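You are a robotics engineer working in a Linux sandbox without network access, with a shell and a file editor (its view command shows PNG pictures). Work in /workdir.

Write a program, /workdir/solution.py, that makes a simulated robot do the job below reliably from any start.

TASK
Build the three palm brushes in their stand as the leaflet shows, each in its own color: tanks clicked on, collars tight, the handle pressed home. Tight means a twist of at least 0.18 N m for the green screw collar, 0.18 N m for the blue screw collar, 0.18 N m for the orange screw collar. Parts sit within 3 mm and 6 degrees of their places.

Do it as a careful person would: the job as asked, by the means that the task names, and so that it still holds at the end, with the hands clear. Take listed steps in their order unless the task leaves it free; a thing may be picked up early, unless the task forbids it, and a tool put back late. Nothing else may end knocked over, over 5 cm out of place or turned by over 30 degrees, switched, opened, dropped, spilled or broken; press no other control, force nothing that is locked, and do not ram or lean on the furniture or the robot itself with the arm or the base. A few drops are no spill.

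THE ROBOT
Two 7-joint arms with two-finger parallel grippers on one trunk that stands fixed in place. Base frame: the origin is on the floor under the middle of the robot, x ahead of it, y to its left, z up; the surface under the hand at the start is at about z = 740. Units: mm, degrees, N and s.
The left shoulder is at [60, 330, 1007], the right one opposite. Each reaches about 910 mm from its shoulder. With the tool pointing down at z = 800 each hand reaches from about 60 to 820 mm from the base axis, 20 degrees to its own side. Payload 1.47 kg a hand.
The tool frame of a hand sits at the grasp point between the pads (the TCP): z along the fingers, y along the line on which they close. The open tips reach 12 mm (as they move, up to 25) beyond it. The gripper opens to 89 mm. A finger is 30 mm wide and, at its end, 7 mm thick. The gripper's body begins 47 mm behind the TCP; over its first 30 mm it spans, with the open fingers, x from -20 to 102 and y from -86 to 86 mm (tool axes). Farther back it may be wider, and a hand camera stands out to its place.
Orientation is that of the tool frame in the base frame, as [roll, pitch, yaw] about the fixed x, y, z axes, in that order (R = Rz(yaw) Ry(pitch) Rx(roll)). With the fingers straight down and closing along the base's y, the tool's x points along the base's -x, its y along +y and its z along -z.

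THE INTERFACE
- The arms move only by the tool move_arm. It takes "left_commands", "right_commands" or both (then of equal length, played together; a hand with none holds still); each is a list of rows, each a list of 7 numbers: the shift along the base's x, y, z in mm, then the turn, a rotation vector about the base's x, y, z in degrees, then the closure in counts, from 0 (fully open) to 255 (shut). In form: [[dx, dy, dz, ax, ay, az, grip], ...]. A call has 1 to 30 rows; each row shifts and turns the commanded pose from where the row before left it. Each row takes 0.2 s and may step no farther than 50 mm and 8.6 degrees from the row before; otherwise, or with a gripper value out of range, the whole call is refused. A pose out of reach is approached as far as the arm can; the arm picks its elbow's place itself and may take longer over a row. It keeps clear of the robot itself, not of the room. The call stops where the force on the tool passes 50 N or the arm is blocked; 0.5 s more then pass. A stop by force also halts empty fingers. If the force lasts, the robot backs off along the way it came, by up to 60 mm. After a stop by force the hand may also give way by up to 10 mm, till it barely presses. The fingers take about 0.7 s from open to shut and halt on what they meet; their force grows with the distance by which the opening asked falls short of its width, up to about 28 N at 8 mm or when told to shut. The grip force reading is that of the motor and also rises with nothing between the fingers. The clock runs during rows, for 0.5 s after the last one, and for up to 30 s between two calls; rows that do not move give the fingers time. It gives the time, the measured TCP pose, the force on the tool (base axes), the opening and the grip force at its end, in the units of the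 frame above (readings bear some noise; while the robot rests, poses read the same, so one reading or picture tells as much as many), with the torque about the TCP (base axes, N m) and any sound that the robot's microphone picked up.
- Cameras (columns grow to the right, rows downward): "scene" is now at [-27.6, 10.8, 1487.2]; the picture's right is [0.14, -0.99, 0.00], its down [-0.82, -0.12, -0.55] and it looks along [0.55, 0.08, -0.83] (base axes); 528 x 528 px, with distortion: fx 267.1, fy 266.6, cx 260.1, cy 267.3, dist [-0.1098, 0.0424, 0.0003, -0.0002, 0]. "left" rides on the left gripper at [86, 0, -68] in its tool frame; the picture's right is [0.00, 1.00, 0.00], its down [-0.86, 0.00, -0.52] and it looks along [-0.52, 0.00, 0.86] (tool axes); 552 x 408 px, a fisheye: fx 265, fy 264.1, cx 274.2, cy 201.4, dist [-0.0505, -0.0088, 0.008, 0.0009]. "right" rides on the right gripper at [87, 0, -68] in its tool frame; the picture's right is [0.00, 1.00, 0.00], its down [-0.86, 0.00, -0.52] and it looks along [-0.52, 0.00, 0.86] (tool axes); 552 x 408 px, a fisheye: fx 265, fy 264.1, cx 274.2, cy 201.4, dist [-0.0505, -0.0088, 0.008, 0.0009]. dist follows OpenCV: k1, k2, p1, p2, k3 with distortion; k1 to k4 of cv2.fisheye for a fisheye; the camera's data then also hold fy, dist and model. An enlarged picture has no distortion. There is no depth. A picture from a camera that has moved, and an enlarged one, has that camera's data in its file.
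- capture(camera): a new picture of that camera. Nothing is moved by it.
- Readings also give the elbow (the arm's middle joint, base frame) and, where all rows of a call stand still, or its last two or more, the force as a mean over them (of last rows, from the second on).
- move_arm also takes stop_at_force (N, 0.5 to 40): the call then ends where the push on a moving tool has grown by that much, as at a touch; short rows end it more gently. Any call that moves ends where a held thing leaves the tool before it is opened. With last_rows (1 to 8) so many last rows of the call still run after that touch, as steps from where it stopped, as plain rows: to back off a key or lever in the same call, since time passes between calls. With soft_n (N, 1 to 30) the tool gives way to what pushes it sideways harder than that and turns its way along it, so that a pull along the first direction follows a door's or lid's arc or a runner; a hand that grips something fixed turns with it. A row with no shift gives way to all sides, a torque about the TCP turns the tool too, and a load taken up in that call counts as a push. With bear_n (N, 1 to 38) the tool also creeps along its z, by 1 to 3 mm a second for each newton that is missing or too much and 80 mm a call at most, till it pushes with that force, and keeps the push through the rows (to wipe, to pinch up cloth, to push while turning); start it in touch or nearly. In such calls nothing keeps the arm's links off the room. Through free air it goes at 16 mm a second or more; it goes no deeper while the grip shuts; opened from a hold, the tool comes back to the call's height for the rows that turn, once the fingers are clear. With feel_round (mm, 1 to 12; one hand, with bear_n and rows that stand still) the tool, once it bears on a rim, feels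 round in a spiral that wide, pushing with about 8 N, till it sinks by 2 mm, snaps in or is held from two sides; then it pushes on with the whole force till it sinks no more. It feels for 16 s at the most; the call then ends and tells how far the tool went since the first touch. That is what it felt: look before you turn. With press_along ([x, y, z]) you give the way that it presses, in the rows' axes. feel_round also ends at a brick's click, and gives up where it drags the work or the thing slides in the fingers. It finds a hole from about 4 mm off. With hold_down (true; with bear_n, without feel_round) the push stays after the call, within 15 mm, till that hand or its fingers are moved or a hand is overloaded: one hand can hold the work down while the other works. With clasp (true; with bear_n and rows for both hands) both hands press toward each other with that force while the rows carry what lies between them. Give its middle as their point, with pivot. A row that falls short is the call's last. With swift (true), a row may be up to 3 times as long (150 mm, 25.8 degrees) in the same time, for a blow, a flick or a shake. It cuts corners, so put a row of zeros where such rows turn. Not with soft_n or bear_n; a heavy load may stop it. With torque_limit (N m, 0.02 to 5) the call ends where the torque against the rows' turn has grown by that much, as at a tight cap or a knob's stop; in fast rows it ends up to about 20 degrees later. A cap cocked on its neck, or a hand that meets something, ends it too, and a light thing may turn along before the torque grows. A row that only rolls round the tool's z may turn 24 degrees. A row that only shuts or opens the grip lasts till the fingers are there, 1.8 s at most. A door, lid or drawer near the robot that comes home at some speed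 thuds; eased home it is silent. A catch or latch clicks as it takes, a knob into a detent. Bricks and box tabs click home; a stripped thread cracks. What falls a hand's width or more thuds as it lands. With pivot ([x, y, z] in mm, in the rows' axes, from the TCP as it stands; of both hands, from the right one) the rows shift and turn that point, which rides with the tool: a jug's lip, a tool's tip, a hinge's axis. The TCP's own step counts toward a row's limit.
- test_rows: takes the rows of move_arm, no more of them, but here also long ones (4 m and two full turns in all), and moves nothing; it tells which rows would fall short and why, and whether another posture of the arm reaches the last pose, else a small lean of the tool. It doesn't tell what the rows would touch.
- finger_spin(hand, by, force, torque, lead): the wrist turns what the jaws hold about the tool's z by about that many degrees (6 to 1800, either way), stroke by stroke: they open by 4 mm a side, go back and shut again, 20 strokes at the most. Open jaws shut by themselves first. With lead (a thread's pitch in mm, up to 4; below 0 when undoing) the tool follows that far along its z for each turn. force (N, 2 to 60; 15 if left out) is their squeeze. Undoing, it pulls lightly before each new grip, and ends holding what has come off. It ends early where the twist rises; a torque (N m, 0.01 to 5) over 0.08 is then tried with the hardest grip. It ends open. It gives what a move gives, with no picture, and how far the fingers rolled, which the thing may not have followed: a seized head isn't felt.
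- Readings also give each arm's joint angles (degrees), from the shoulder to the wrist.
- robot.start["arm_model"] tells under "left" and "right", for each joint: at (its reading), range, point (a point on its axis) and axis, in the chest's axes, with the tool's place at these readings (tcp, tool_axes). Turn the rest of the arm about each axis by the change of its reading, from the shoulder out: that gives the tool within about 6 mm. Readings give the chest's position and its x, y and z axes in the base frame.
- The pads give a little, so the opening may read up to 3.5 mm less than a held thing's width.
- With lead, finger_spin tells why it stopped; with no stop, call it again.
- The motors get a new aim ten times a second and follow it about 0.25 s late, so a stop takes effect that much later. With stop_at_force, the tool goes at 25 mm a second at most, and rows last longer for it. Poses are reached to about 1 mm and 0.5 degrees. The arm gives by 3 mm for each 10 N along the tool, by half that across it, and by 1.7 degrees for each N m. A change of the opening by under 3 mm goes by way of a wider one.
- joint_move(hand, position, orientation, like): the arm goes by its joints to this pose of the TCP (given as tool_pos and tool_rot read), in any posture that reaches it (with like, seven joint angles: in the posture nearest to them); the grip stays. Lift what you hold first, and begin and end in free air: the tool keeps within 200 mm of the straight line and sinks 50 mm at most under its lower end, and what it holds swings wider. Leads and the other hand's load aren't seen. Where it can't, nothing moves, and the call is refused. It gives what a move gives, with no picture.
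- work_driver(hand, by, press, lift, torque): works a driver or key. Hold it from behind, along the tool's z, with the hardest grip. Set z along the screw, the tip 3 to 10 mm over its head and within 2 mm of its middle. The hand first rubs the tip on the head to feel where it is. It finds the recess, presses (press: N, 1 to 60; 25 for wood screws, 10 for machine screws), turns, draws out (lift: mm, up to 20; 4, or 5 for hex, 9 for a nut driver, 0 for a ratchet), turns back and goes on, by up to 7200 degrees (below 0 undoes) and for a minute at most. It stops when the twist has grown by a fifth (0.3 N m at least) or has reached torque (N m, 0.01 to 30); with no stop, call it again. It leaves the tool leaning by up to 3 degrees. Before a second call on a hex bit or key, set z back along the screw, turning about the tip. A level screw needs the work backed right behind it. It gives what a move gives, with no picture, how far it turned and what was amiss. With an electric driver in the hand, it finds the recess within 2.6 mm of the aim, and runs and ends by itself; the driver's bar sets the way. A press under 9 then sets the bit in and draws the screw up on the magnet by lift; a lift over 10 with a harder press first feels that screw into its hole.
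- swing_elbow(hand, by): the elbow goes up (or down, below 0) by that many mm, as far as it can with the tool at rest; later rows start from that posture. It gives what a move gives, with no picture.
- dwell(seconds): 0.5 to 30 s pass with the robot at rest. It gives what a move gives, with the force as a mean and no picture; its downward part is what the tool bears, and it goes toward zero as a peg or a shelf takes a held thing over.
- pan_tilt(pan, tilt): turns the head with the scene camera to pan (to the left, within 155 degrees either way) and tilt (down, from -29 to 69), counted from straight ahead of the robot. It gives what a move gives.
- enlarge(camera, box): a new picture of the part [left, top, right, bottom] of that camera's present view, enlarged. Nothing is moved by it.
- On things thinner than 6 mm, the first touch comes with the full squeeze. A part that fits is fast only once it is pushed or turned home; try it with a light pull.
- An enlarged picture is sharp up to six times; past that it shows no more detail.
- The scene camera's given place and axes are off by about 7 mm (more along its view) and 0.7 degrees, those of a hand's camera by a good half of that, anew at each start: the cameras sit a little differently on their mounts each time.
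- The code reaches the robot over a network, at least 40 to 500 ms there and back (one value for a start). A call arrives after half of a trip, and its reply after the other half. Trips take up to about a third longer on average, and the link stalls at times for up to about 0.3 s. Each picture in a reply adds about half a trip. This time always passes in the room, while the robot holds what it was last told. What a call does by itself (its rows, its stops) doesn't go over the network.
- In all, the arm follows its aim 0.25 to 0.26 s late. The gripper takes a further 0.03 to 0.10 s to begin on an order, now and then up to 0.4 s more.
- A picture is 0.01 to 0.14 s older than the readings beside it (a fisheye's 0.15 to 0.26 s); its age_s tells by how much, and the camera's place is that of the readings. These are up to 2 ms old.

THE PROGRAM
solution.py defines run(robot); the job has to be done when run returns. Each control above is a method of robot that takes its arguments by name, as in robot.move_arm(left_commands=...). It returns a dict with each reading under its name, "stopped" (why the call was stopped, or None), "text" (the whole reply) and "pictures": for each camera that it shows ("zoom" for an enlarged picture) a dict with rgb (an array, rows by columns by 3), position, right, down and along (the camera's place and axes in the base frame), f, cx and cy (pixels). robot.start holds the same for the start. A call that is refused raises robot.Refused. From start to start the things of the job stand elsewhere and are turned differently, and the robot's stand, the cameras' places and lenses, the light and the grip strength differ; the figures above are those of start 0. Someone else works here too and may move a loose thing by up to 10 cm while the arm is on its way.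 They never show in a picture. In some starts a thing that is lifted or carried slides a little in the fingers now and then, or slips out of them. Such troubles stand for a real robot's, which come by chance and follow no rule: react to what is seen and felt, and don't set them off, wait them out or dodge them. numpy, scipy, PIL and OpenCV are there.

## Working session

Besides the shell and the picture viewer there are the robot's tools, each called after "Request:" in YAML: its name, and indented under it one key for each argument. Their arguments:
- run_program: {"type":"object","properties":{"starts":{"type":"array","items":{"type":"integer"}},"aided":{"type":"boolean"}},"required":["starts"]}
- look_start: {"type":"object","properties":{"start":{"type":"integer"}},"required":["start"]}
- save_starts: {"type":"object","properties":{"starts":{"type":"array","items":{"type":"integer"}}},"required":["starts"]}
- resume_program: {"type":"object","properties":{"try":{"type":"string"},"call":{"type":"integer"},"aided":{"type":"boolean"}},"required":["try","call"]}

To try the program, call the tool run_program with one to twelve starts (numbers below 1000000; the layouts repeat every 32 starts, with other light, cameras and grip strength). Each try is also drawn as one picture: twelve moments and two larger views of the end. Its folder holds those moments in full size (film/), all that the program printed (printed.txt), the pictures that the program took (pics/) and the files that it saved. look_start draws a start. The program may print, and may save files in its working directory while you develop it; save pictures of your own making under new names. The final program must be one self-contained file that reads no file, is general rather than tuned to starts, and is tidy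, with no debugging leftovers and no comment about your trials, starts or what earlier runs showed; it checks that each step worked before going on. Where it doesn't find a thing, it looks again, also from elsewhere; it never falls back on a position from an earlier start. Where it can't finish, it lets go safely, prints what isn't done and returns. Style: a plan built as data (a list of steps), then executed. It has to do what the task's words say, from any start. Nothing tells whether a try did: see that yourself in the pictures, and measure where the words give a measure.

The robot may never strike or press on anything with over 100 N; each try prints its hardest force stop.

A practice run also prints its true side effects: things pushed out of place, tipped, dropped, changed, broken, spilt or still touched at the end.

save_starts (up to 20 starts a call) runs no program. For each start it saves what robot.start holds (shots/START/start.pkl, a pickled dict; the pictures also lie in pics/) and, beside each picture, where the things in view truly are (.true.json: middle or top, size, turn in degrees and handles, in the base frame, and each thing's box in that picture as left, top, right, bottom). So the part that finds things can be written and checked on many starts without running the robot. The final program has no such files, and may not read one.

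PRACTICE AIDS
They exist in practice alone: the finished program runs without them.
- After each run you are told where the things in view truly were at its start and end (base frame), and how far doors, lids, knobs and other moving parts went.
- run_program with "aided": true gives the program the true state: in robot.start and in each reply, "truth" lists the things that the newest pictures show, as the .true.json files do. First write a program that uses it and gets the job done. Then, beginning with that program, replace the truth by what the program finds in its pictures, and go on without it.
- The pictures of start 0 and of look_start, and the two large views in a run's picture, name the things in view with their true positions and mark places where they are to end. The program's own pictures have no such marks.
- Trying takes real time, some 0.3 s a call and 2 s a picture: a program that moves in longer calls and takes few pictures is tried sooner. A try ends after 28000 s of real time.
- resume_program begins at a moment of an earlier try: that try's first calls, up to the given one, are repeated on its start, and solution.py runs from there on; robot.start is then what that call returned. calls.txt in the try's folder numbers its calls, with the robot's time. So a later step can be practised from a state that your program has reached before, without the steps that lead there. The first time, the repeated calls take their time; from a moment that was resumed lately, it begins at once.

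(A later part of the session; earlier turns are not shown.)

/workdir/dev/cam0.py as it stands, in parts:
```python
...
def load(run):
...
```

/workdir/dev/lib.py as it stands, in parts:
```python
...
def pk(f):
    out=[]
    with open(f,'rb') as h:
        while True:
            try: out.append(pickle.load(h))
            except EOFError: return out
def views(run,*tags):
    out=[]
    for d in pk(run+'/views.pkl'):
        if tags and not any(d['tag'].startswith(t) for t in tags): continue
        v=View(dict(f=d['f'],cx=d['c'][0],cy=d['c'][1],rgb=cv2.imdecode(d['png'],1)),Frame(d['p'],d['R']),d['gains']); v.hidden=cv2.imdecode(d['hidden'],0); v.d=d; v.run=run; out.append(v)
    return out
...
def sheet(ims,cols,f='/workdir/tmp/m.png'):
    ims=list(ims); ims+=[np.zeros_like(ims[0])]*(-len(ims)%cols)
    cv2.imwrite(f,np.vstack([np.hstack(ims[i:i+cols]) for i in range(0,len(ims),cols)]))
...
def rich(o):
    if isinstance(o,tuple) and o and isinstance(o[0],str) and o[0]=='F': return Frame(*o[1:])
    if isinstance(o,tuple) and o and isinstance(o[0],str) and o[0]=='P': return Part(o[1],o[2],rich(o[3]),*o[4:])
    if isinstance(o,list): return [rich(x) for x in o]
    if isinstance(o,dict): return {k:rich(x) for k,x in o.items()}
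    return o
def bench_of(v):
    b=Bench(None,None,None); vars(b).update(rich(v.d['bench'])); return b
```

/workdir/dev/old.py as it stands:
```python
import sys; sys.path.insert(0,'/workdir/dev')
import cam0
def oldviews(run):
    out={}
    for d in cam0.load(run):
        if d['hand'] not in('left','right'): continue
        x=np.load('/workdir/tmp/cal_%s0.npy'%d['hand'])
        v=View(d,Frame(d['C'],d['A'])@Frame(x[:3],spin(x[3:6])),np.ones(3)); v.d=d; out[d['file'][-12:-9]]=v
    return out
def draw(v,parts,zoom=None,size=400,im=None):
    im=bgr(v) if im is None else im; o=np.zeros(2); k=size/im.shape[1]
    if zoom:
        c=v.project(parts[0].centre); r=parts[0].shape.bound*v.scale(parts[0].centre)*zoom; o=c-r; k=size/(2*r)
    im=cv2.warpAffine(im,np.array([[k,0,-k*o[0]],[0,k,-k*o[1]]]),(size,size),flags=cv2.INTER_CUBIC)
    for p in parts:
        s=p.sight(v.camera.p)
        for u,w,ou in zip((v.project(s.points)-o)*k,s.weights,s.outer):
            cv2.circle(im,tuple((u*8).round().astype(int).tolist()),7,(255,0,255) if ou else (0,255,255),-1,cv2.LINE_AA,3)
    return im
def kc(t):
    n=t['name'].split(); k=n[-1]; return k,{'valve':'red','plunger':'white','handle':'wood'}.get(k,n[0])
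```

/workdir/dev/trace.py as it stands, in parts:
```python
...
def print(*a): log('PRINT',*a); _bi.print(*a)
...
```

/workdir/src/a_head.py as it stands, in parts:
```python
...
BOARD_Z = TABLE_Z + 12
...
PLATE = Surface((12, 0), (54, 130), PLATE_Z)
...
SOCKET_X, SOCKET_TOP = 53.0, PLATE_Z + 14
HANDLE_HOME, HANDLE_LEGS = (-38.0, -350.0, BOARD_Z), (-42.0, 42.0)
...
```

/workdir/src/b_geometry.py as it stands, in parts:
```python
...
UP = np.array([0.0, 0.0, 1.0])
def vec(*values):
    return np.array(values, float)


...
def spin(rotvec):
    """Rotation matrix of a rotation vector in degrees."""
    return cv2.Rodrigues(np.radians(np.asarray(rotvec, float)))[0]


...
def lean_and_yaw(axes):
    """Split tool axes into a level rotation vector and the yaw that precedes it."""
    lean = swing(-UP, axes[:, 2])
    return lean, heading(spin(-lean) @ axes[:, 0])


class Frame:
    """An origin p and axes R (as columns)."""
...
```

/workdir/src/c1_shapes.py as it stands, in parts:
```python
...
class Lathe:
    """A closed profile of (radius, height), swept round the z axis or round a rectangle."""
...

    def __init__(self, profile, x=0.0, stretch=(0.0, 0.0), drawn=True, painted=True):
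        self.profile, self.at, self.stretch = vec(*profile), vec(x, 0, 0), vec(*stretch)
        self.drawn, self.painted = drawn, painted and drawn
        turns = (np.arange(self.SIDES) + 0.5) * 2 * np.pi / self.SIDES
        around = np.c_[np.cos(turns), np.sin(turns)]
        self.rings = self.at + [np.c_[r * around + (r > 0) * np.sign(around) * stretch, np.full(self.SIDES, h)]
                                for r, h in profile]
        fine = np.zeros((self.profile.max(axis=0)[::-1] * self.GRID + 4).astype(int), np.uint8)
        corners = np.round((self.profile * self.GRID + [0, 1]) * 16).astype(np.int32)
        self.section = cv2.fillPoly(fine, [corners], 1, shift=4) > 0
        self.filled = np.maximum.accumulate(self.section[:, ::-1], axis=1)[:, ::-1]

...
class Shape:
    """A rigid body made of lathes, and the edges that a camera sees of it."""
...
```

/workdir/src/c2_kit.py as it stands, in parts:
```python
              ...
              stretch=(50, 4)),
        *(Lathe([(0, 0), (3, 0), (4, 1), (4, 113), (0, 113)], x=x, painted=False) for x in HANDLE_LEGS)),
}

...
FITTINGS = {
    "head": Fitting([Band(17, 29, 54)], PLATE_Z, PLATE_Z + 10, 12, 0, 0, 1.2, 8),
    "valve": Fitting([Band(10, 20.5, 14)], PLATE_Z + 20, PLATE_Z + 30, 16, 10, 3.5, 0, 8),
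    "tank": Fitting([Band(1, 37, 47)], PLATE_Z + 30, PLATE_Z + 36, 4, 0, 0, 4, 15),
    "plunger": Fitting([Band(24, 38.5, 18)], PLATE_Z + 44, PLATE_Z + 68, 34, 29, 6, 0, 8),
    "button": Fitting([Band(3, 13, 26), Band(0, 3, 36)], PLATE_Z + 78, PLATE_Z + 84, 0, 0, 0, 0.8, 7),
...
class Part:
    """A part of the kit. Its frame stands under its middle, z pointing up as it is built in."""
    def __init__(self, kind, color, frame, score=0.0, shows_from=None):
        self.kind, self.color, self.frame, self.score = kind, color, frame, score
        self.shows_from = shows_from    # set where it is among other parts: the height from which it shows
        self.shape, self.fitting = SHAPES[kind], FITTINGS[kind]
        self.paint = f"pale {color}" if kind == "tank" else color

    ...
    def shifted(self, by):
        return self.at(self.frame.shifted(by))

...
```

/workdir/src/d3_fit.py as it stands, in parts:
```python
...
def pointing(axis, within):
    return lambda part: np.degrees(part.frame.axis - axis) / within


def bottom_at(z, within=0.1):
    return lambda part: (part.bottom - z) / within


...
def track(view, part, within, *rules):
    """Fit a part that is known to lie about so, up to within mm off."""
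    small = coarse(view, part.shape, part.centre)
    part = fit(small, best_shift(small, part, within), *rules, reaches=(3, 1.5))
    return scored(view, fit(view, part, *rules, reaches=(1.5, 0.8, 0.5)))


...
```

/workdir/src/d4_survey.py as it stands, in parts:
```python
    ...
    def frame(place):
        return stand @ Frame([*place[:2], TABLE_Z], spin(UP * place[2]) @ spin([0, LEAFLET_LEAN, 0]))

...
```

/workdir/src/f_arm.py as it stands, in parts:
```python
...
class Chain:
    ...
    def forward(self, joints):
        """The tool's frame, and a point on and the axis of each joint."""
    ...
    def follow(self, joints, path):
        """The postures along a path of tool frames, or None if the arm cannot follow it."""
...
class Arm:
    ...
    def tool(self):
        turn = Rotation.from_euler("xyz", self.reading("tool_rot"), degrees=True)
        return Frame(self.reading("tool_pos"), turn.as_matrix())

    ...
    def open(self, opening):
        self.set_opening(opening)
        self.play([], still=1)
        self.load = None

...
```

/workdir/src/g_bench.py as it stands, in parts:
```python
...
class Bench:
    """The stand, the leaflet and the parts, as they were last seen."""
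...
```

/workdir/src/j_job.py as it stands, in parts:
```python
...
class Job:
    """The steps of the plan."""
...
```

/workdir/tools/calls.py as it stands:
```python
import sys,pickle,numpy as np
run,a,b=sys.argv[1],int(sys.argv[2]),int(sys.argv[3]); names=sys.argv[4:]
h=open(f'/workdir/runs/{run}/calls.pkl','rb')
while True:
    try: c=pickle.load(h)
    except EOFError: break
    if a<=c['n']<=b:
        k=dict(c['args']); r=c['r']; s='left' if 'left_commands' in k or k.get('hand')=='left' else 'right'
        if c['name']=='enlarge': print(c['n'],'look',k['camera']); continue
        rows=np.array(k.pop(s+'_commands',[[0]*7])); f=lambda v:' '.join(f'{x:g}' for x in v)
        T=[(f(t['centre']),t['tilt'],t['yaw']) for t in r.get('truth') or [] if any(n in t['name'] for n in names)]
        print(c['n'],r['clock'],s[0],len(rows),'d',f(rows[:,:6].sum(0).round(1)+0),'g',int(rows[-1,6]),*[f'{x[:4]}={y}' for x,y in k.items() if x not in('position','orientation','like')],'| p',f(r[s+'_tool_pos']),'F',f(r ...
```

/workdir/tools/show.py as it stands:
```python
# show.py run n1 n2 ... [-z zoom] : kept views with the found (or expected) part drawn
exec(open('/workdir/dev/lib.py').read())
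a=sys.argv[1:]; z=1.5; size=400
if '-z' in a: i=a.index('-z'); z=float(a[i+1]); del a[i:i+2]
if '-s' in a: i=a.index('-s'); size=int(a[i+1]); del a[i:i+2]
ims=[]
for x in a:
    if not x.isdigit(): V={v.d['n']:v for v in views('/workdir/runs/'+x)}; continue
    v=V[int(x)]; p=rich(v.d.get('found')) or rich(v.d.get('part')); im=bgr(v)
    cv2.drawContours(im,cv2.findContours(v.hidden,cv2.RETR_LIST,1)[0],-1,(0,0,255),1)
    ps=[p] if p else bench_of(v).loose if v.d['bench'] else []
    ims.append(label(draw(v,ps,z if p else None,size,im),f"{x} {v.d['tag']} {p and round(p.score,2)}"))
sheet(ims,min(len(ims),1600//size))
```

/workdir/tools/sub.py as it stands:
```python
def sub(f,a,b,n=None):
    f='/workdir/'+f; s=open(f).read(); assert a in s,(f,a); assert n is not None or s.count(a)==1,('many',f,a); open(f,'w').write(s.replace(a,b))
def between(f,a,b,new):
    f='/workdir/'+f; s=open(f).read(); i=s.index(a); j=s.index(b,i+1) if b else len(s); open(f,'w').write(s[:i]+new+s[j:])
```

View /workdir/runs/021_start0/film.png

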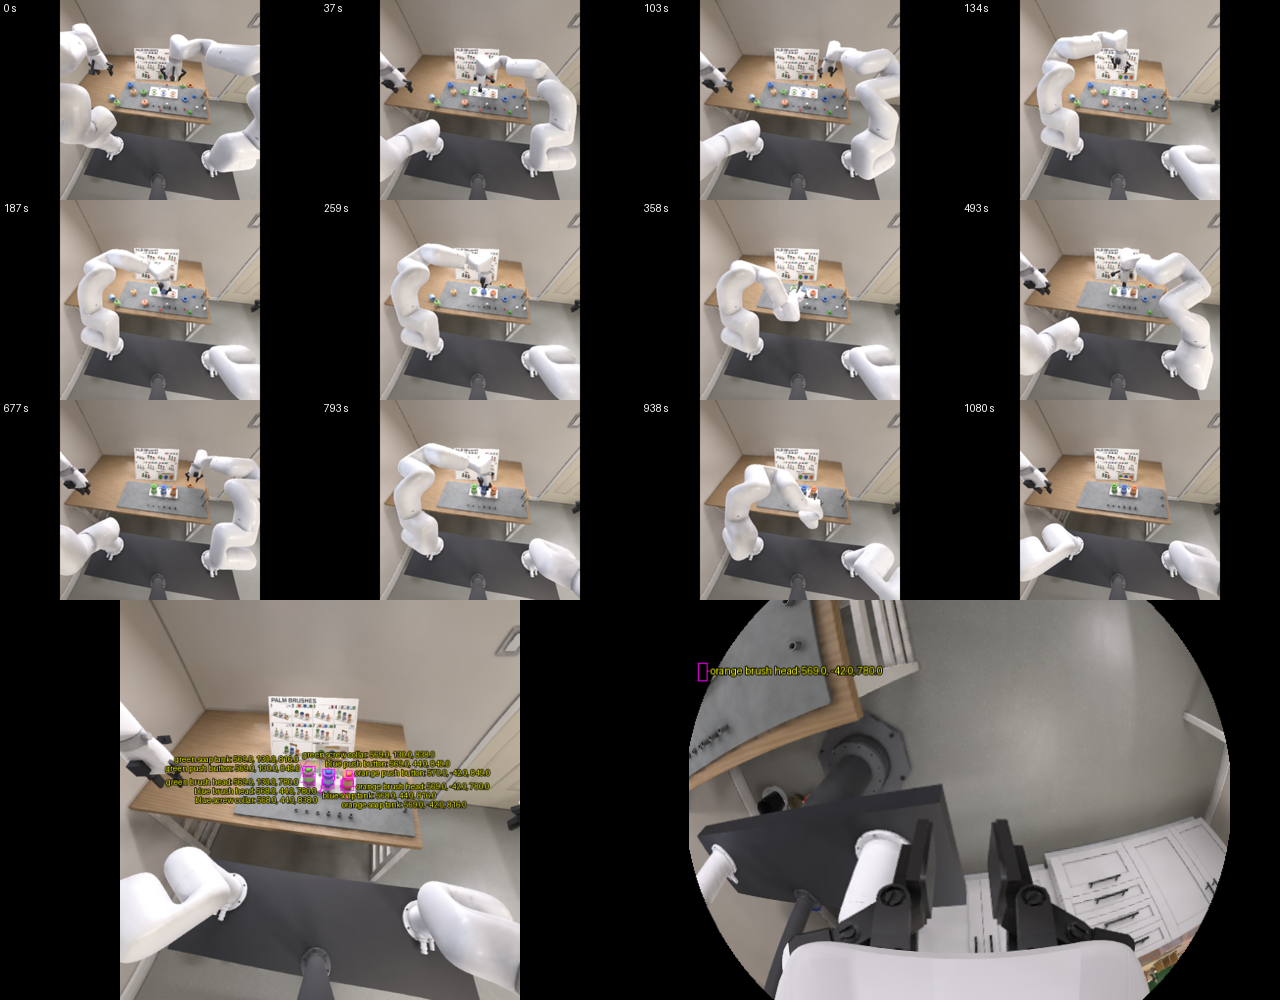

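```bash
cd /workdir && python3 tools/calls.py 021_start0 658 670 | cut -c1-230;  python3 tools/calls.py 021_start0 708 717 | cut -c1-200; for s in 39 8; do awk '/STEP tighten the green/{p=1} p' runs/021_start$s/out.txt | cut -c1-150; done
```

```text
658 986.2 r 1 d 1.7 0.5 0.1 -0.1 0.3 -0.2 g 150 | p 519.8 -308.4 953.9 F 0.9 -0.1 0.6 T -0.02 w 36.3 
659 989.6 r 14 d -0.2 0 -65 0 0 0 g 150 stop=5 | p 520.1 -305.6 889.9 F -0.1 -0.5 0.4 T -0.01 w 36.3 
660 990.8 r 1 d 0 0 0 0 0 0 g 255 | p 520 -305.6 889.8 F 0 -0.9 -0.1 T -0.02 w 15.9 
661 991.9 r 3 d 0 0 28 0 0 0 g 255 | p 519.9 -305.7 917.6 F -0.3 -0.2 -1 T 0.0 w 15.9 
708 1062.8 r 1 d 0 0.1 0 -0.1 0.3 0.1 g 255 | p 610.7 43.1 944.4 F -0.7 0.4 -10 T 0.01 w 16.5 
709 1064.5 r 6 d 0 0 -24 0 0 0 g 255 stop=4 | p 611.4 42.7 920.5 F 0.2 0.1 -9.9 T 0.01 w 16.5 
710 1065.5 r 2 d -0.1 2 2.3 0 0 0 g 255 | p 610.6 45.6 922.1 F -0.1 0.2 -2.3 T -0.01 w 16.5  heard: pop
711 1066.4 r 2 d 1.5 0.7 2.2 0 0 0 g 255 | p 611.9 45.3 923.9 F 0.6 0.2 -0.9 T 0.02 w 16.5 
712 1068.1 r 2 d -0.3 0.8 0.8 0 0 0 g 255 | p 611.9 46.7 925.7 F -0.8 0.3 -1.1 T -0.01 w 16.5 
713 1069.1 r 2 d -0.5 -0.4 -0.7 0 0 0 g 255 | p 611.7 46.8 924.6 F 0.2 -0.2 -1.1 T -0.01 w 16.5 
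714 1071.9 r 11 d 0 0 -23 0 0 0 g 255 stop=18 | p 614.7 45.9 907.5 F 3.7 -0.9 6.5 T 0.09 w 16.5  heard: snap
715 1073.7 r 1 d 0 0 0 0 0 0 g 177 | p 614.8 45.9 907.4 F 0.3 0.4 -0.7 T 0.0 w 27.2  heard: pop
716 1075.6 r 7 d 0.7 -0.3 65 0 0 0 g 177 | p 612.8 45.4 966.6 F 0.3 -0.7 0.5 T -0.03 w 27.2 
717 look right
#603 981s/962 STEP tighten the green collar cpu 113
#614 998s/973  hold right 46.7 [  37.3   39.8   32.6  123.8 -116.2   87.1  152.5] [-0.3  0.3 -0.1]
#632 1025s/1034  seated True green collar 0.71 [458.9 80.9 838.1] t0.3 (err -0.1 -0.1 0.1 t0) off [ 0.1 -0.4  0.1] free 0.68 0.28
#636 1034s/1038 STEP tighten the blue collar cpu 113
#649 1058s/1053  hold left 47.1 [  40.8   29.2   22.6  137.  -117.2   80.1  160.5] [ 0.7  0.2 -0.1]
#665 1083s/1106  seated True blue collar 0.68 [459.4 -6.3 838.7] t1.5 (err 0.4 -0.3 0.7 t0) off [ 0.4 -0.2  0.7] free 1.21 1.53
#669 1092s/1110 STEP tighten the orange collar cpu 114
#678 1109s/1123  hold left 46.6 [  49.3   37.3   20.3  121.4 -111.8   80.2  153.5] [-0.5  0.7 -0.4]
#693 1131s/1173  seated True orange collar 0.73 [458.7 -92.0 838.3] t0.6 off [-0.5  0.6  0.3] free 1.06 0.16
#697 1141s/1177 STEP press the handle home cpu 115
#700 1144s/1181  examine right wood handle 0.81 [419.3 -355.4 816.9] t0.8 moved 1.22 0.77
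#705 1154s/1187  grip right lean 1 skew 0 cost 14 w 16.0 f 25.3
#708 1159s/1197  held wood handle 0.66 [510.0 -6.2 867.0] t0.2 slid [-0.9 -0.5  1.3] [0.4 0.  0. ]
#715 1173s/1207    ! ['heard: snap']
#715 1173s/1207  lower seat True [ 0.5 -0.3 -0.5] F [ 0.4 -2.1  7. ] lean 1
#718 1177s/1213  seated True wood handle 0.80 [511.6 -5.9 826.8] t0.3 off [ 0.4 -0.4 -0.2] free -0.5 0.37
#720 1182s/1215 PRINT All three brushes are built and the handle is home.
#637 938s/942 STEP tighten the green collar cpu 106
#651 957s/955  hold right 46.7 [  54.2   39.9    1.6  112.3 -116.5   64.6  154.3] [0.3 0.8 0.1]
#668 978s/1004  seated True green collar 0.69 [559.5 80.0 838.1] t0.1 (err 0.5 -0.0 0.1 t0) off [0.8 0.3 0.1] free 0.26 0.09
#672 986s/1009 STEP tighten the blue collar cpu 107
#682 1002s/1021  hold left 46.5 [  21.5   37.2   29.9  126.6 -131.2   77.6  152.7] [ 0.7  0.4 -0.1]
#702 1028s/1081  seated True blue collar 0.69 [558.9 -6.3 838.1] t0.3 (err -0.1 -0.3 0.1 t0) off [ 0.  -1.2  0.1] free 0.54 0.17
#706 1036s/1085 STEP tighten the orange collar cpu 108
#717 1052s/1096  hold left 46.1 [  28.3   46.    31.9  112.3 -126.9   79.5  145. ] [0.1 0.5 0. ]
#739 1080s/1161  seated True orange collar 0.68 [558.2 -90.2 838.2] t0.4 off [-0.4  0.3  0.2] free 0.93 0.34
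#743 1088s/1165 STEP press the handle home cpu 108
#746 1091s/1168  examine right wood handle 0.56 [519.9 -360.6 816.7] t4.8 moved 4.91 4.95
#749 1094s/1171  examine right wood handle 0.82 [519.7 -360.6 816.7] t6.0 moved 0.2 1.17
#755 1103s/1177  grip right lean 6 skew 0 cost 18 w 16.1 f 28.1
#758 1108s/1185  held wood handle 0.65 [614.7 -5.9 871.3] t0.6 slid [-0.5  0.5 -0.3] [-0.1 -0.4 -0. ]
#765 1120s/1194    ! ['heard: snap']
#765 1120s/1194  lower seat True [ 0.6 -0.4 -0. ] F [ 1.  -2.7  4.5] lean 0
#768 1123s/1199  seated True wood handle 0.81 [611.8 -5.2 827.1] t0.1 off [ 0.5 -0.   0.1] free -0.12 0.08
#770 1128s/1201 PRINT All three brushes are built and the handle is home.Traceback (most recent call last):
  File "/workdir/tools/calls.py", line 12, in <module>
    print(c['n'],r['clock'],s[0],len(rows),'d',f(rows[:,:6].sum(0).round(1)+0),'g',int(rows[-1,6]),*[f'{x[:4]}={y}' for x,y in k.items() if x not in('position','orientation','like')],'| p',f(r[s+'_tool_pos']),'F',f(r[s+'_contact_force']),'T',r[s+'_ft_torque'][2],'w',r[s+'_gripper_width'],(r['stopped'] or '')[:150],*[l for l in r['text'].split('\n') if l.startswith('heard')],*T)
                 ~^^^^^^^^^
KeyError: 'clock'
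```

```bash
cd /workdir && sed -i "s/        if c\['name'\]=='enlarge'/        if c['name']=='test_rows': continue\n        if c['name']=='enlarge'/" tools/calls.py && python3 tools/calls.py 021_start0 663 670 | cut -c1-290; python3 tools/calls.py 021_start39 711 716;  python3 tools/calls.py 021_start0 576 587 | cut -c1-130; python3 tools/show.py 021_start0 664 717 021_start39 708 718; cp tmp/m.png tmp/m1.png; ls start0/pics pics | head -20
```

```text
663 997.4 r 22 d 90.7 350 25.2 -0.1 -0.3 90.3 g 255 swif=True | p 614.2 44.1 942.9 F 0.5 0.4 -0.8 T -0.02 w 15.9 
664 look right
665 1000.9 r 1 d 0.3 0.2 0 0 -0.2 -0.2 g 255 | p 614.2 44 942.8 F 0.1 0.3 -1.3 T 0.01 w 15.9 
666 1002.7 r 6 d 0 0 -24.1 0 0 0 g 255 stop=4 | p 610.9 43.7 919.3 F -0.4 -0.6 -1.1 T -0.04 w 15.9 
667 1003.6 r 2 d -0.1 0.9 -1.3 0 0 0 g 255 | p 611 44.8 917.6 F 1.1 0.9 -1.3 T -0.01 w 15.9 
668 1006.5 r 11 d 0 0 -23 0 0 0 g 255 stop=18 | p 611.4 44.8 906.8 F -0.8 -0.3 0.4 T -0.01 w 15.9 stopped in row 11 (right hand): the force on the tool changed by as much as was asked; the commanded pose now lies on the row's line, as far along as  heard: snap
669 1017.5 r 3 d 0 0 0 0 0 0 g 255 bear=18 feel=3 pres=[0, 0, -1] | p 613.1 36.7 906.6 F -1.6 0.9 3 T -0.02 w 15.9 
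670 1018.8 r 4 d -2.3 8.2 35.2 -1 0.2 2.3 g 255 | p 612.2 43.3 937.9 F 1 -0.8 -11.1 T 0.02 w 16.5 
711 1166.6 r 2 d 0.7 0.3 -0.1 0 0 0 g 255 | p 510.8 -4.7 918.2 F 0 0.4 -0.3 T 0.03 w 16.0 
712 1167.8 r 2 d 0.2 0.4 0 0 0 0 g 255 | p 511.9 -4.5 918.2 F -0.1 -0.1 -0.3 T -0.02 w 16.0 
713 1168.9 r 2 d -0.7 0.3 0 0 0 0 g 255 | p 510.6 -3.9 918.2 F -0.1 -0.8 -0.6 T 0.0 w 16.0 
714 1170.1 r 2 d 0.3 -0.2 0 0 0 0 g 255 | p 510.7 -4 918.1 F 0.4 0.4 -0.7 T -0.02 w 16.0 
715 1173.1 r 11 d 0 0 -23 0 0 0 g 255 stop=18 | p 511.3 -4.9 899.7 F 0.4 -2.1 7 T -0.01 w 16.0  heard: snap
716 1175.1 r 1 d 0 0 0 0 0 0 g 178 | p 511.3 -4.8 899.7 F 0.2 -0.5 0 T 0.01 w 27.0 
576 866.2 l 15 d -8.7 -2.5 -64.4 0 0 0 g 78 stop=5 | p 563.3 132.3 851.1 F -0.6 -0.1 -0.4 T -0.02 w 61.7 
577 867.1 l 2 d -0.8 -0.1 2.9 0 0 0 g 78 | p 562 132 854.1 F 0 -1.4 -0.4 T 0.02 w 61.7 
578 868.1 l 2 d 0 0.1 1.5 0 0 0 g 78 | p 562.4 132.1 856.3 F 0.6 0.5 -0.5 T -0.03 w 61.7 
579 869.5 l 1 d 0 0 0 0 0 0 g 255 | p 562.2 132 856.4 F 0.8 -0.4 -0.2 T 0.03 w 50.9 
580 870.5 l 2 d 0.1 -0.2 0 0 0 -4 g 255 | p 562.4 131.9 856.4 F 0.3 -2 2.3 T 0.23 w 50.9 
581 871.5 l 2 d 0 -0.1 0 0 0 -2 g 255 | p 561.9 131.8 856.4 F 0.4 -1.2 0.8 T 0.34 w 50.9 
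582 872.4 l 2 d 0 -0.1 0 0 0 -2 g 255 | p 562.1 131.5 856.5 F 0.8 -1.8 0.3 T 0.36 w 50.9 
583 873.4 l 2 d 0 -0.1 0 0 0 -2 g 255 | p 562 131.8 856.5 F 0.4 -3.2 0.1 T 0.44 w 50.9 
584 874.3 l 1 d 0 0 0 0 0 0 g 80 | p 561.6 132.5 856.1 F -0.3 0.1 0.5 T -0.02 w 61.1 
585 875.7 l 4 d 9 0.9 64.4 0 0 0 g 80 | p 571.5 133.1 921.8 F -0.9 0 0 T 0.0 w 61.1 
586 876.7 r 1 d 0 0 0 0 0 0 g 91 | p 545.2 131.3 814 F -1.2 0.5 0 T 0.0 w 57.7 
587 878.4 r 6 d -63.6 0.2 13.5 0 0 0 g 91 | p 481.6 129.9 827.7 F 0.5 -0.2 0 T 0.0 w 57.7 
pics:

start0/pics:
000_left.json
000_left.png
000_right.json
000_right.png
000_scene.json
000_scene.png
```

View /workdir/tmp/m.png

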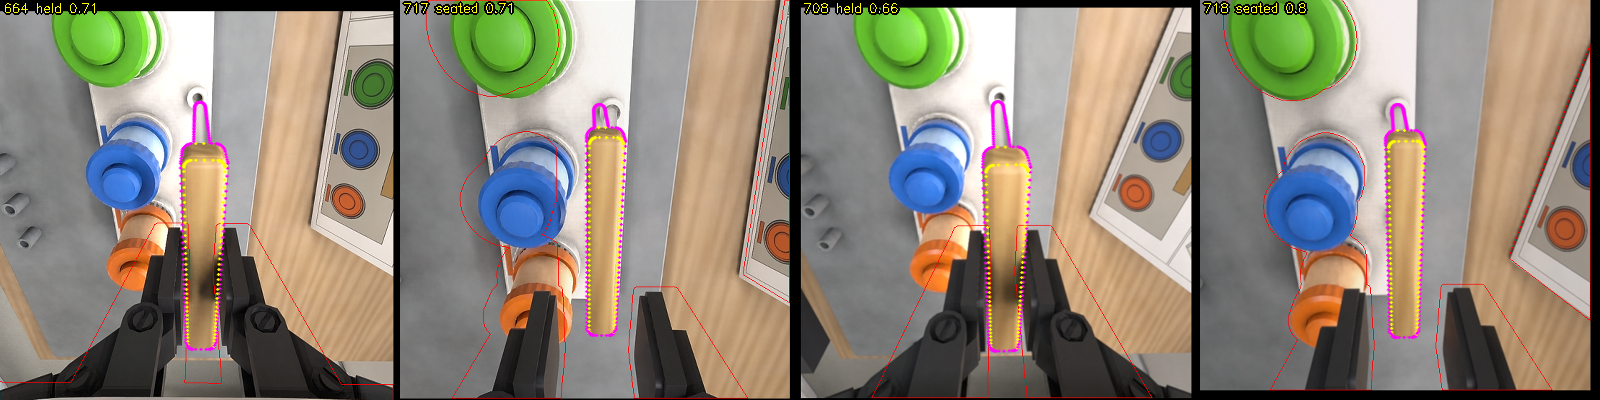

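```bash
cd /workdir
cat >> dev/lib.py <<'E'
class Replay:
    class Refused(Exception): pass
    def test_rows(s,**k): return dict(text='')
def job_at(run,n):
    run='/workdir/runs/'+run; r=Replay(); r.start=pickle.load(open(run+'/first.pkl','rb')); job=Job(r)
    st=rich([s for k,s in pk(run+'/states.pkl') if k<=n][-1]); job.scout.bench=Bench(None,None,None); vars(job.bench).update(st['bench'])
    job.link.readings=[c['r'] for c in pk(run+'/calls.pkl') if c['n']<=n and 'left_tool_pos' in c['r']][-1]
    for a in job.arms: a.aim=a.tool
    for e,x in zip([a.eye for a in job.arms]+[job.scout.head],st['eyes']): e.correction,e.offset,e.gains=x
    return job
E
grep -B6 -A4 "PRINT" runs/021_start8/out.txt | cut -c1-170 | head -30; grep -B3 -A1 -m1 PRINT runs/021_start11/out.txt | cut -c1-170; grep -B3 -A5 -m1 PRINT runs/021_start0/out.txt | cut -c1-170; cat > dev/jm.py <<'E'
exec(open('/workdir/dev/lib.py').read())
for run in sys.argv[1:]:
    job=job_at(run,100); prev=None
    for c in pk(f'/workdir/runs/{run}/calls.pkl'):
        if c['name']=='joint_move':
            s=c['args']['hand']; a=[a for a in job.arms if a.side==s][0]; q0=vec(*prev[s+'_joint angles']); q1=vec(*c['args']['like'])
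            P=np.array([a.chain.forward(q)[0].p for q in np.linspace(q0,q1,30)]); L=np.linspace(P[0],P[-1],60)
            print(run,c['n'],s,q0.round(),q1.round(),'got',np.abs(vec(*c['r'].get(s+'_joint angles',q1*0))-q1).max().round(),'dev',cdist(P,L).min(1).max().round(),'sink',(min(P[0,2],P[-1,2])-P[:,2].min()).round(),'t',round(c['r'].get('clock',0)-prev['clock']))
        if 'clock' in c['r']: prev=c['r']
E
python3 dev/jm.py 021_start0 021_start8 021_start11
```

```text
#77 99s/129  found 1 missing []
#80 102s/132  found 1 missing []
#80 102s/132  survey white plunger 0.64 [472.8 157.5 772.0] t0.0 (err 0.8 0.5 0.0 t0); orange collar 0.91 [357.5 -29.7 757.6] t24.0; blue collar 0.92 [683.6 -123.5 758.0]
#80 102s/132 STEP put in the head of the green brush cpu 40
#85 111s/138  examine left green head 0.78 [541.1 179.0 770.0] t0.0 (err 0.1 -0.0 -0.0 t0) moved 0.58 0.01
#89 119s/143  grip left lean 0 skew 0 cost 17 w 74.2 f 0.0
#89 119s/143 PRINT put in the head of the green brush: the fingers missed the green head
#92 123s/146 STEP put in the head of the green brush cpu 42
#95 127s/150  examine left green head 0.89 [589.9 165.3 770.0] t0.0 (err -0.1 0.3 0.0 t0) moved 50.74 0.03
#98 130s/153  examine left green head 0.94 [589.8 165.3 770.0] t0.0 (err -0.2 0.3 -0.0 t0) moved 0.12 0.03
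#102 138s/158  grip left lean 0 skew 0 cost 17 w 54.0 f 28.2
--
#367 519s/490  held white plunger 0.71 [558.5 -5.0 878.0] t6.0 (err -0.5 -1.0 0.0 t5) slid [1.2 0.1 0.2] [ 0.1  6.5 -0. ]
#370 521s/494  held white plunger 0.69 [558.5 -7.2 878.7] t0.5 (err -0.5 -1.2 -0.3 t1) slid [-0.1 -0.2 -0.1] [-0.  0.  0.]
#377 532s/501  lower seat True [ 0.3 -0.7  0.4] F [-0.7  1.1  0.4] lean 6
#380 534s/504  seated True white plunger 0.91 [558.4 -5.0 826.0] t0.3 (err 0.4 -1.0 0.0 t0) off [ 0.3 -0.3  0. ] free 1.7 0.52
#380 534s/504 STEP put in the plunger of the orange brush cpu 79
#382 540s/509    ! ['stopped in row 18 (right hand): the arm was blocked; the commanded pose is now the measured one']
#382 540s/509 PRINT put in the plunger of the orange brush: the right hand did not arrive: stopped in row 18 (right hand): the arm was blocked; the commanded pose is now 
#384 544s/511 STEP put in the plunger of the orange brush cpu 80
#387 549s/516  examine right white plunger 0.94 [795.1 -246.2 749.0] t90.2 (err 0.1 -0.2 0.0 t90) moved 0.41 0.28
#393 558s/520  grip right lean 55 skew 35 cost 163 w 18.3 f 28.3
#396 563s/526  held white plunger 0.46 [636.5 194.1 794.9] t3.8 (err 4.5 0.1 -0.1 t0) slid [-3.1  0.5  3. ] [ 0.1  3.9 -0.1]
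--
#749 1094s/1171  examine right wood handle 0.82 [519.7 -360.6 816.7] t6.0 moved 0.2 1.17
#755 1103s/1177  grip right lean 6 skew 0 cost 18 w 16.1 f 28.1
#758 1108s/1185  held wood handle 0.65 [614.7 -5.9 871.3] t0.6 slid [-0.5  0.5 -0.3] [-0.1 -0.4 -0. ]
#765 1120s/1194    ! ['heard: snap']
#765 1120s/1194  lower seat True [ 0.6 -0.4 -0. ] F [ 1.  -2.7  4.5] lean 0
#768 1123s/1199  seated True wood handle 0.81 [611.8 -5.2 827.1] t0.1 off [ 0.5 -0.   0.1] free -0.12 0.08
#594 912s/793 STEP put in the collar of the green brush cpu 119
#598 922s/802  examine right green collar 0.86 [258.3 -113.7 757.9] t24.8 (err 0.3 0.3 -0.1 t25) moved 0.21 0.44
#604 933s/808  grip right lean 25 skew 0 cost 30 w 50.2 f 23.8
#605 939s/818 PRINT put in the collar of the green brush: joint_move was refused: it found no way there; nothing moved
#607 942s/821 PRINT recover: joint_move was refused: it found no way there; nothing moved
#260 358s/355 STEP put in the tank of the orange brush cpu 76
#264 363s/360  examine left orange tank 0.93 [522.8 313.9 776.1] t0.1 moved 0.62 0.06
#269 372s/366  grip left lean 0 skew 0 cost 14 w 46.5 f 28.2
#270 378s/376 PRINT put in the tank of the orange brush: joint_move was refused: it found no way there; nothing moved
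#280 394s/387 STEP put in the tank of the orange brush cpu 82
#283 397s/390  examine left orange tank 0.90 [512.9 305.1 776.1] t0.1 moved 0.14 0.02
#288 406s/396  grip left lean 0 skew 0 cost 15 w 46.8 f 27.8
#291 411s/401  held orange tank 0.69 [561.4 -39.8 851.5] t1.0 slid [ 0.2 -0.   0.1] [ 0.1  1.  -0. ]
#298 420s/408    ! ['heard: snap']
021_start0 11 left [-37. -34.  -1. 138.  -1.  76. -28.] [ 19.  13.   5. 107.  -1.  60.  99.] got 0.0 dev 83.0 sink 0.0 t 3
021_start0 46 right [ 10.  51.  56.  67. -40.  81.  61.] [ 31.  29.   5.  85.  -3.  67. -54.] got 1.0 dev 32.0 sink 27.0 t 4
021_start0 279 left [ -33.   40.   60.   87.  144.  -74. -148.] [-45. -34.   5. 137.   3.  77. -31.] got 2.0 dev 315.0 sink 0.0 t 4
021_start0 348 right [ 57.  35. -28.  78.  17.  71. -63.] [ -4. -19.   5. 143.   2.  57. -45.] got 1.0 dev 60.0 sink 0.0 t 2
021_start0 633 right [ 44. -70. -48. 133. -46. 103.  21.] [26. 24.  5. 91. -2. 65. 15.] got 0.0 dev 162.0 sink 0.0 t 3
021_start8 26 left [  2.  43.  52.  78. -34.  76. -45.] [ 24.  13.   5. 108.  -1.  60. -30.] got 0.0 dev 29.0 sink 22.0 t 2
021_start8 46 right [  4.  41.  50.  79. -31.  75.  56.] [ 27.  23.   5.  93.  -2.  64. -58.] got 1.0 dev 25.0 sink 20.0 t 3
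021_start8 237 left [ 18. -49. -40. 135. -29.  87.   1.] [ -9. -16.   5. 139.   2.  56.  -5.] got 0.0 dev 38.0 sink 0.0 t 2
021_start8 297 left [ -23.   26.   42.   96.  -18.   65. -157.] [-22.  -1.  35. 124.   1.  57.  21.] got 5.0 dev 9.0 sink 0.0 t 5
021_start8 685 right [ 41. -68. -47. 134. -43. 101.  19.] [29. 28.  5. 85. -3. 67. 18.] got 0.0 dev 169.0 sink 0.0 t 3
021_start11 11 left [-35. -34.  -3. 137.  -1.  77. -27.] [ 29.   4.   5. 119.  -0.  57. 109.] got 8.0 dev 91.0 sink 0.0 t 4
021_start11 32 left [-22.  -3.  58. 125.   3.  56. -25.] [ 30.   2.   5. 121.  -0.  57.  35.] got 6.0 dev 6.0 sink 0.0 t 2
021_start11 40 right [-25. -35. -10. 137.  -6.  78. -22.] [ 27.   2.   5. 120.  -0.  57. 107.] got 5.0 dev 86.0 sink 0.0 t 4
021_start11 75 right [-28. -34.  -8. 137.  -4.  77. -24.] [ -20.  -25.   35.  143. -164.  -59.  157.] got 3.0 dev 314.0 sink 1.0 t 6
021_start11 81 right [ -35.  -31.   44.  144. -156.  -62.  146.] [ 42. -36.   5. 155.   3.  61.  -3.] got 0.0 dev 247.0 sink 1.0 t 4
021_start11 348 left [-20. -35. -14. 137.  -8.  78. -20.] [ 52. -14.   5. 146. 134. -42.  71.] got 2.0 dev 252.0 sink 0.0 t 4
021_start11 370 left [ 60.  10.  14. 151.  71. -53. -22.] [ -0.  12.   5. 109.  -1.  60.  -0.] got 1.0 dev 138.0 sink 20.0 t 3
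021_start11 411 right [-134.   67.  138.  125.  -41.  109.   20.] [ -8.  18.  35.  79. -10.  86.  -4.] got 2.0 dev 127.0 sink 122.0 t 4
021_start11 511 right [-26. -36.  -9. 138.  -6.  77. -23.] [  80.  -16.  -25.  142.  159.  -62. -140.] got 2.0 dev 335.0 sink 1.0 t 5
021_start11 532 right [  60.  -25.  -22.  146.  154.  -52. -142.] [  9. -20.   5. 141.   1.  74.  -2.] got 0.0 dev 247.0 sink 0.0 t 4
021_start11 596 right [ 15.   2.  16. 121.  -0.  58.   1.] [ 111.  -17.  -25.  145.  140.  -56. -159.] got 1.0 dev 234.0 sink 0.0 t 4
```

```bash
cd /workdir && python3 - <<'E'
exec(open('/workdir/dev/lib.py').read())
import os
for run in sorted(os.listdir('runs')):
    f=f'runs/{run}/calls.pkl'
    if run<'019' or not os.path.exists(f): continue
    for c in pk(f):
        if c['name']=='joint_move' and c['r'].get(c['args']['hand']+'_gripper_force',0)>10: print('loaded jm',run,c['n'],c['args'])
C={c['n']:c for c in pk('runs/021_start8/calls.pkl')}
r=C[382]['r']; print({k:v for k,v in r.items() if k.startswith('right')}); print(C[379]['r']['right_joint angles'],C[379]['r']['right_tool_pos']); print(np.array(C[382]['args']['right_commands']).round()[[0,5,10,13,14,15,16,17,18,19]]); print(C[386]['r']['right_joint angles'],C[386]['r']['right_tool_pos'])
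job=job_at('021_start8',380); a=job.arms[1]; path=[]; f=a.aim
for row in C[382]['args']['right_commands']: f=Frame(f.p+row[:3],spin(row[3:6])@f.R); path.append(f)
print(np.array(a.chain.follow(a.joints,path)).round()[8:19])
for run,n,i in (('021_start11',605,1),('021_start0',270,0)):
    job=job_at(run,n); a=job.arms[i]; print(a.joints,a.tool.p,lean_and_yaw(a.tool.R))
E
```

```text
{'right_tool_pos': [718.6, -254.6, 828.9], 'right_tool_rot': [-178.5, -54.3, 3.9], 'right_contact_force': [0.1, -0.2, 0.5], 'right_ft_torque': [-0.02, 0.01, 0.01], 'right_gripper_width': 38.7, 'right_gripper_force': 0.0, 'right_joint angles': [4.5, 38.6, 3.6, 120.5, 4.7, -33.5, -3.8], 'right_elbow': [283.9, -308.7, 1202.6], "right joints allow a turn about the tool's z of": [310.0, -310.0]}
[30.7, 34.5, 4.8, 73.3, -3.9, 79.2, -8.1] [564.1, 4.0, 934.6]
[[  0.   0.   0.   5.  -4.  -0. 144.]
 [ 22. -37.  -1.   0.   0.  -6. 144.]
 [  0.   0.   0.   1. -14.  -0. 144.]
 [  0.   0.   0.  -0.   0.   0. 144.]
 [  0.   0. -41.   0.  -0.  -0. 144.]
 [  0.   0. -41.   0.   0.   0. 144.]
 [  0.   0. -41.   0.   0.   0. 144.]
 [  0.   0.   0.   0.   0.   0. 144.]
 [  0.   0.   0.   0.   0.   0. 144.]
 [  0.   0.   0.   0.   0.   0. 144.]]
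[4.6, 42.9, 4.1, 118.8, 5.8, -36.7, -5.6] [719.5, -252.7, 805.0]
[[ 10.  43.  -7.  63.   5.  75.  -0.]
 [ 12.  30.  -7.  88.   4.  50.  -1.]
 [ 13.  23.  -7. 104.   5.  26.  -1.]
 [ 12.  21.  -5. 116.   6.   2.  -3.]
 [  6.  24.   2. 124.   6. -22.  -4.]
 [  6.  24.   2. 124.   6. -22.  -4.]
 [  6.  30.   2. 123.   5. -27.  -4.]
 [  5.  36.   3. 122.   5. -32.  -3.]
 [  5.  43.   3. 119.   4. -37.  -3.]
 [  5.  43.   3. 119.   4. -37.  -3.]
 [  5.  43.   3. 119.   4. -37.  -3.]]
[ 106.4  -14.8  -27.   142.7  140.2  -53.4 -164.8] [ 247.5 -113.3  929.8] (array([ -0.1, -24.6,   0. ]), 89.8)
[ -31.7   40.7   56.8   84.7  145.4  -73.3 -151.3] [523.  312.2 927. ] (array([-0.2, -0.1,  0. ]), -0.00017453314672360667)
```

```bash
cd /workdir && python3 tools/calls.py 021_start8 84 90 "green brush head" | cut -c1-170; python3 - <<'E'
exec(open('tools/sub.py').read())
sub('src/c1_shapes.py','''def __init__(self, profile, x=0.0, stretch=(0.0, 0.0), drawn=True, painted=True):
        self.profile, self.at, self.stretch = vec(*profile), vec(x, 0, 0), vec(*stretch)''','''def __init__(self, profile, at=(0.0, 0.0), stretch=(0.0, 0.0), drawn=True, painted=True):
        self.profile, self.at, self.stretch = vec(*profile), vec(*at, 0), vec(*stretch)''')
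sub('src/c2_kit.py',''', x=x, painted=False) for x in HANDLE_LEGS)),
''',''', (x, 0), painted=False) for x in HANDLE_LEGS)),
    "stand": Shape(
        Lathe([(0, 0), (2, 0), (2, 9), (1, 10), (0, 10)], PLATE.centre, np.subtract(PLATE.half, 2)),
        *(Lathe([(4.4, 10), (8.5, 10), (8.5, 24), (5.6, 24), (4.4, 22.8)], (SOCKET_X, y)) for y in HANDLE_LEGS)),
''')
sub('src/c2_kit.py','SHAPES[kind], FITTINGS[kind]','SHAPES[kind], FITTINGS.get(kind)')
E
python3 - <<'E'
exec(open('/workdir/dev/lib.py').read())
ims=[]
for run in ('021_start0','021_start8'):
  V=views('runs/'+run,'cal')
  for i,v in enumerate(V[:14]):
    b=bench_of(v); p=Part('stand','white',b.stand.shifted(UP*BOARD_Z),shows_from=0)
    job=job_at(run,100); e=job.arms[i//7].eye; v.camera=v.camera@e.correction
    t=time.time(); q=track(v,p,10,pointing(UP,.05),bottom_at(BOARD_Z,.02))
    print(i,round(q.score,2),q.frame.p-p.frame.p,round(q.frame.yaw-p.frame.yaw,2),round(time.time()-t,2),end=' | ')
    if run[-1]=='0' and i in (2,4): ims.append(draw(v,[p],None,780))
  print()
sheet(ims,2)
E
```

```text
84 110.9 l 13 d 241.6 -340.9 -176.4 0 0 -55 g 43 swif=True | p 541.4 179.8 854.4 F 0.8 0.6 0.6 T 0.02 w 73.8  ('541 179 770', 0, 16.0)
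85 look left
86 113.0 l 1 d -0.6 -0.2 0 0 0 0 g 43 | p 541.4 179.9 854.5 F -0.6 -0.4 -0.2 T -0.02 w 73.8  ('541 179 770', 0, 16.0)
87 116.3 l 14 d 0 0 -65 0 0 0 g 43 stop=5 | p 541.6 179.1 788.9 F -0.4 0.4 -0.2 T 0.03 w 73.8  ('590 165 770', 0, 21.0)
88 117.7 l 1 d 0 0 0 0 0 0 g 255 | p 541.4 179.1 788.8 F -0.5 0.1 -0.4 T 0.03 w 0.0  ('590 165 770', 0, 21.0)
89 119.1 l 1 d 0 0 0 0 0 0 g 43 | p 541.4 179.1 788.8 F 0 -0.3 0 T -0.01 w 74.2  ('590 165 770', 0, 21.0)
90 120.4 l 4 d 0 0 65 0 0 0 g 43 | p 542.1 178.9 853.5 F 0.5 0.5 -0.2 T 0.01 w 74.2  ('590 165 770', 0, 21.0)
0 0.68 [ 0.4  1.  -0. ] 0.04 0.61 | 1 0.72 [ 0.5  0.7 -0. ] 0.02 0.71 | 2 0.71 [-0.1 -1.2 -0. ] 0.08 0.84 | 3 0.73 [ 0.4 -0.5 -0. ] -0.01 0.45 | 4 0.65 [ 0.1 -1.1 -0. ] 0.01 0.42 | 5 0.6 [ 0.2 -0.7 -0. ] 0.01 0.35 | 6 0.67 [-0.1  1.  -0. ] 0.04 0.35 | 7 0.63 [ 0.7 -1.2 -0. ] 0.07 0.37 | 8 0.67 [ 0.6 -0.6 -0. ] -0.01 0.53 | 9 0.69 [-0.1  1.1 -0. ] 0.0 0.35 | 10 0.64 [ 0.7  1.2 -0. ] 0.04 0.62 | 11 0.65 [ 0.2  1.3 -0. ] 0.08 0.4 | 12 0.52 [0.3 0.8 0. ] 0.03 0.36 | 13 0.62 [-0.4 -2.  -0. ] 0.07 0.39 | 
0 0.68 [ 0.3  0.6 -0. ] -0.28 0.27 | 1 0.65 [ 0.6  0.6 -0. ] -0.05 0.27 | 2 0.58 [-0.3 -1.4 -0. ] -0.0 0.44 | 3 0.57 [ 0.6 -0.7 -0. ] 0.04 0.49 | 4 0.57 [ 0.  -0.9 -0. ] -0.0 1.02 | 5 0.67 [ 0.5 -0.5 -0. ] 0.07 0.33 | 6 0.7 [-0.3 -0.7 -0. ] -0.04 0.33 | 7 0.59 [ 0.2 -1.3 -0. ] 0.37 0.34 | 8 0.64 [ 0.5 -0.7 -0. ] 0.04 0.6 | 9 0.7 [-0.3 -0.4 -0. ] 0.01 0.6 | 10 0.74 [0.4 0.7 0. ] 0.01 0.35 | 11 0.69 [-0.   1.5 -0. ] 0.32 0.39 | 12 0.7 [ 0.2 -0.6 -0. ] 0.1 0.46 | 13 0.64 [-0.5 -1.2 -0. ] 0.1 0.9 | 
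```

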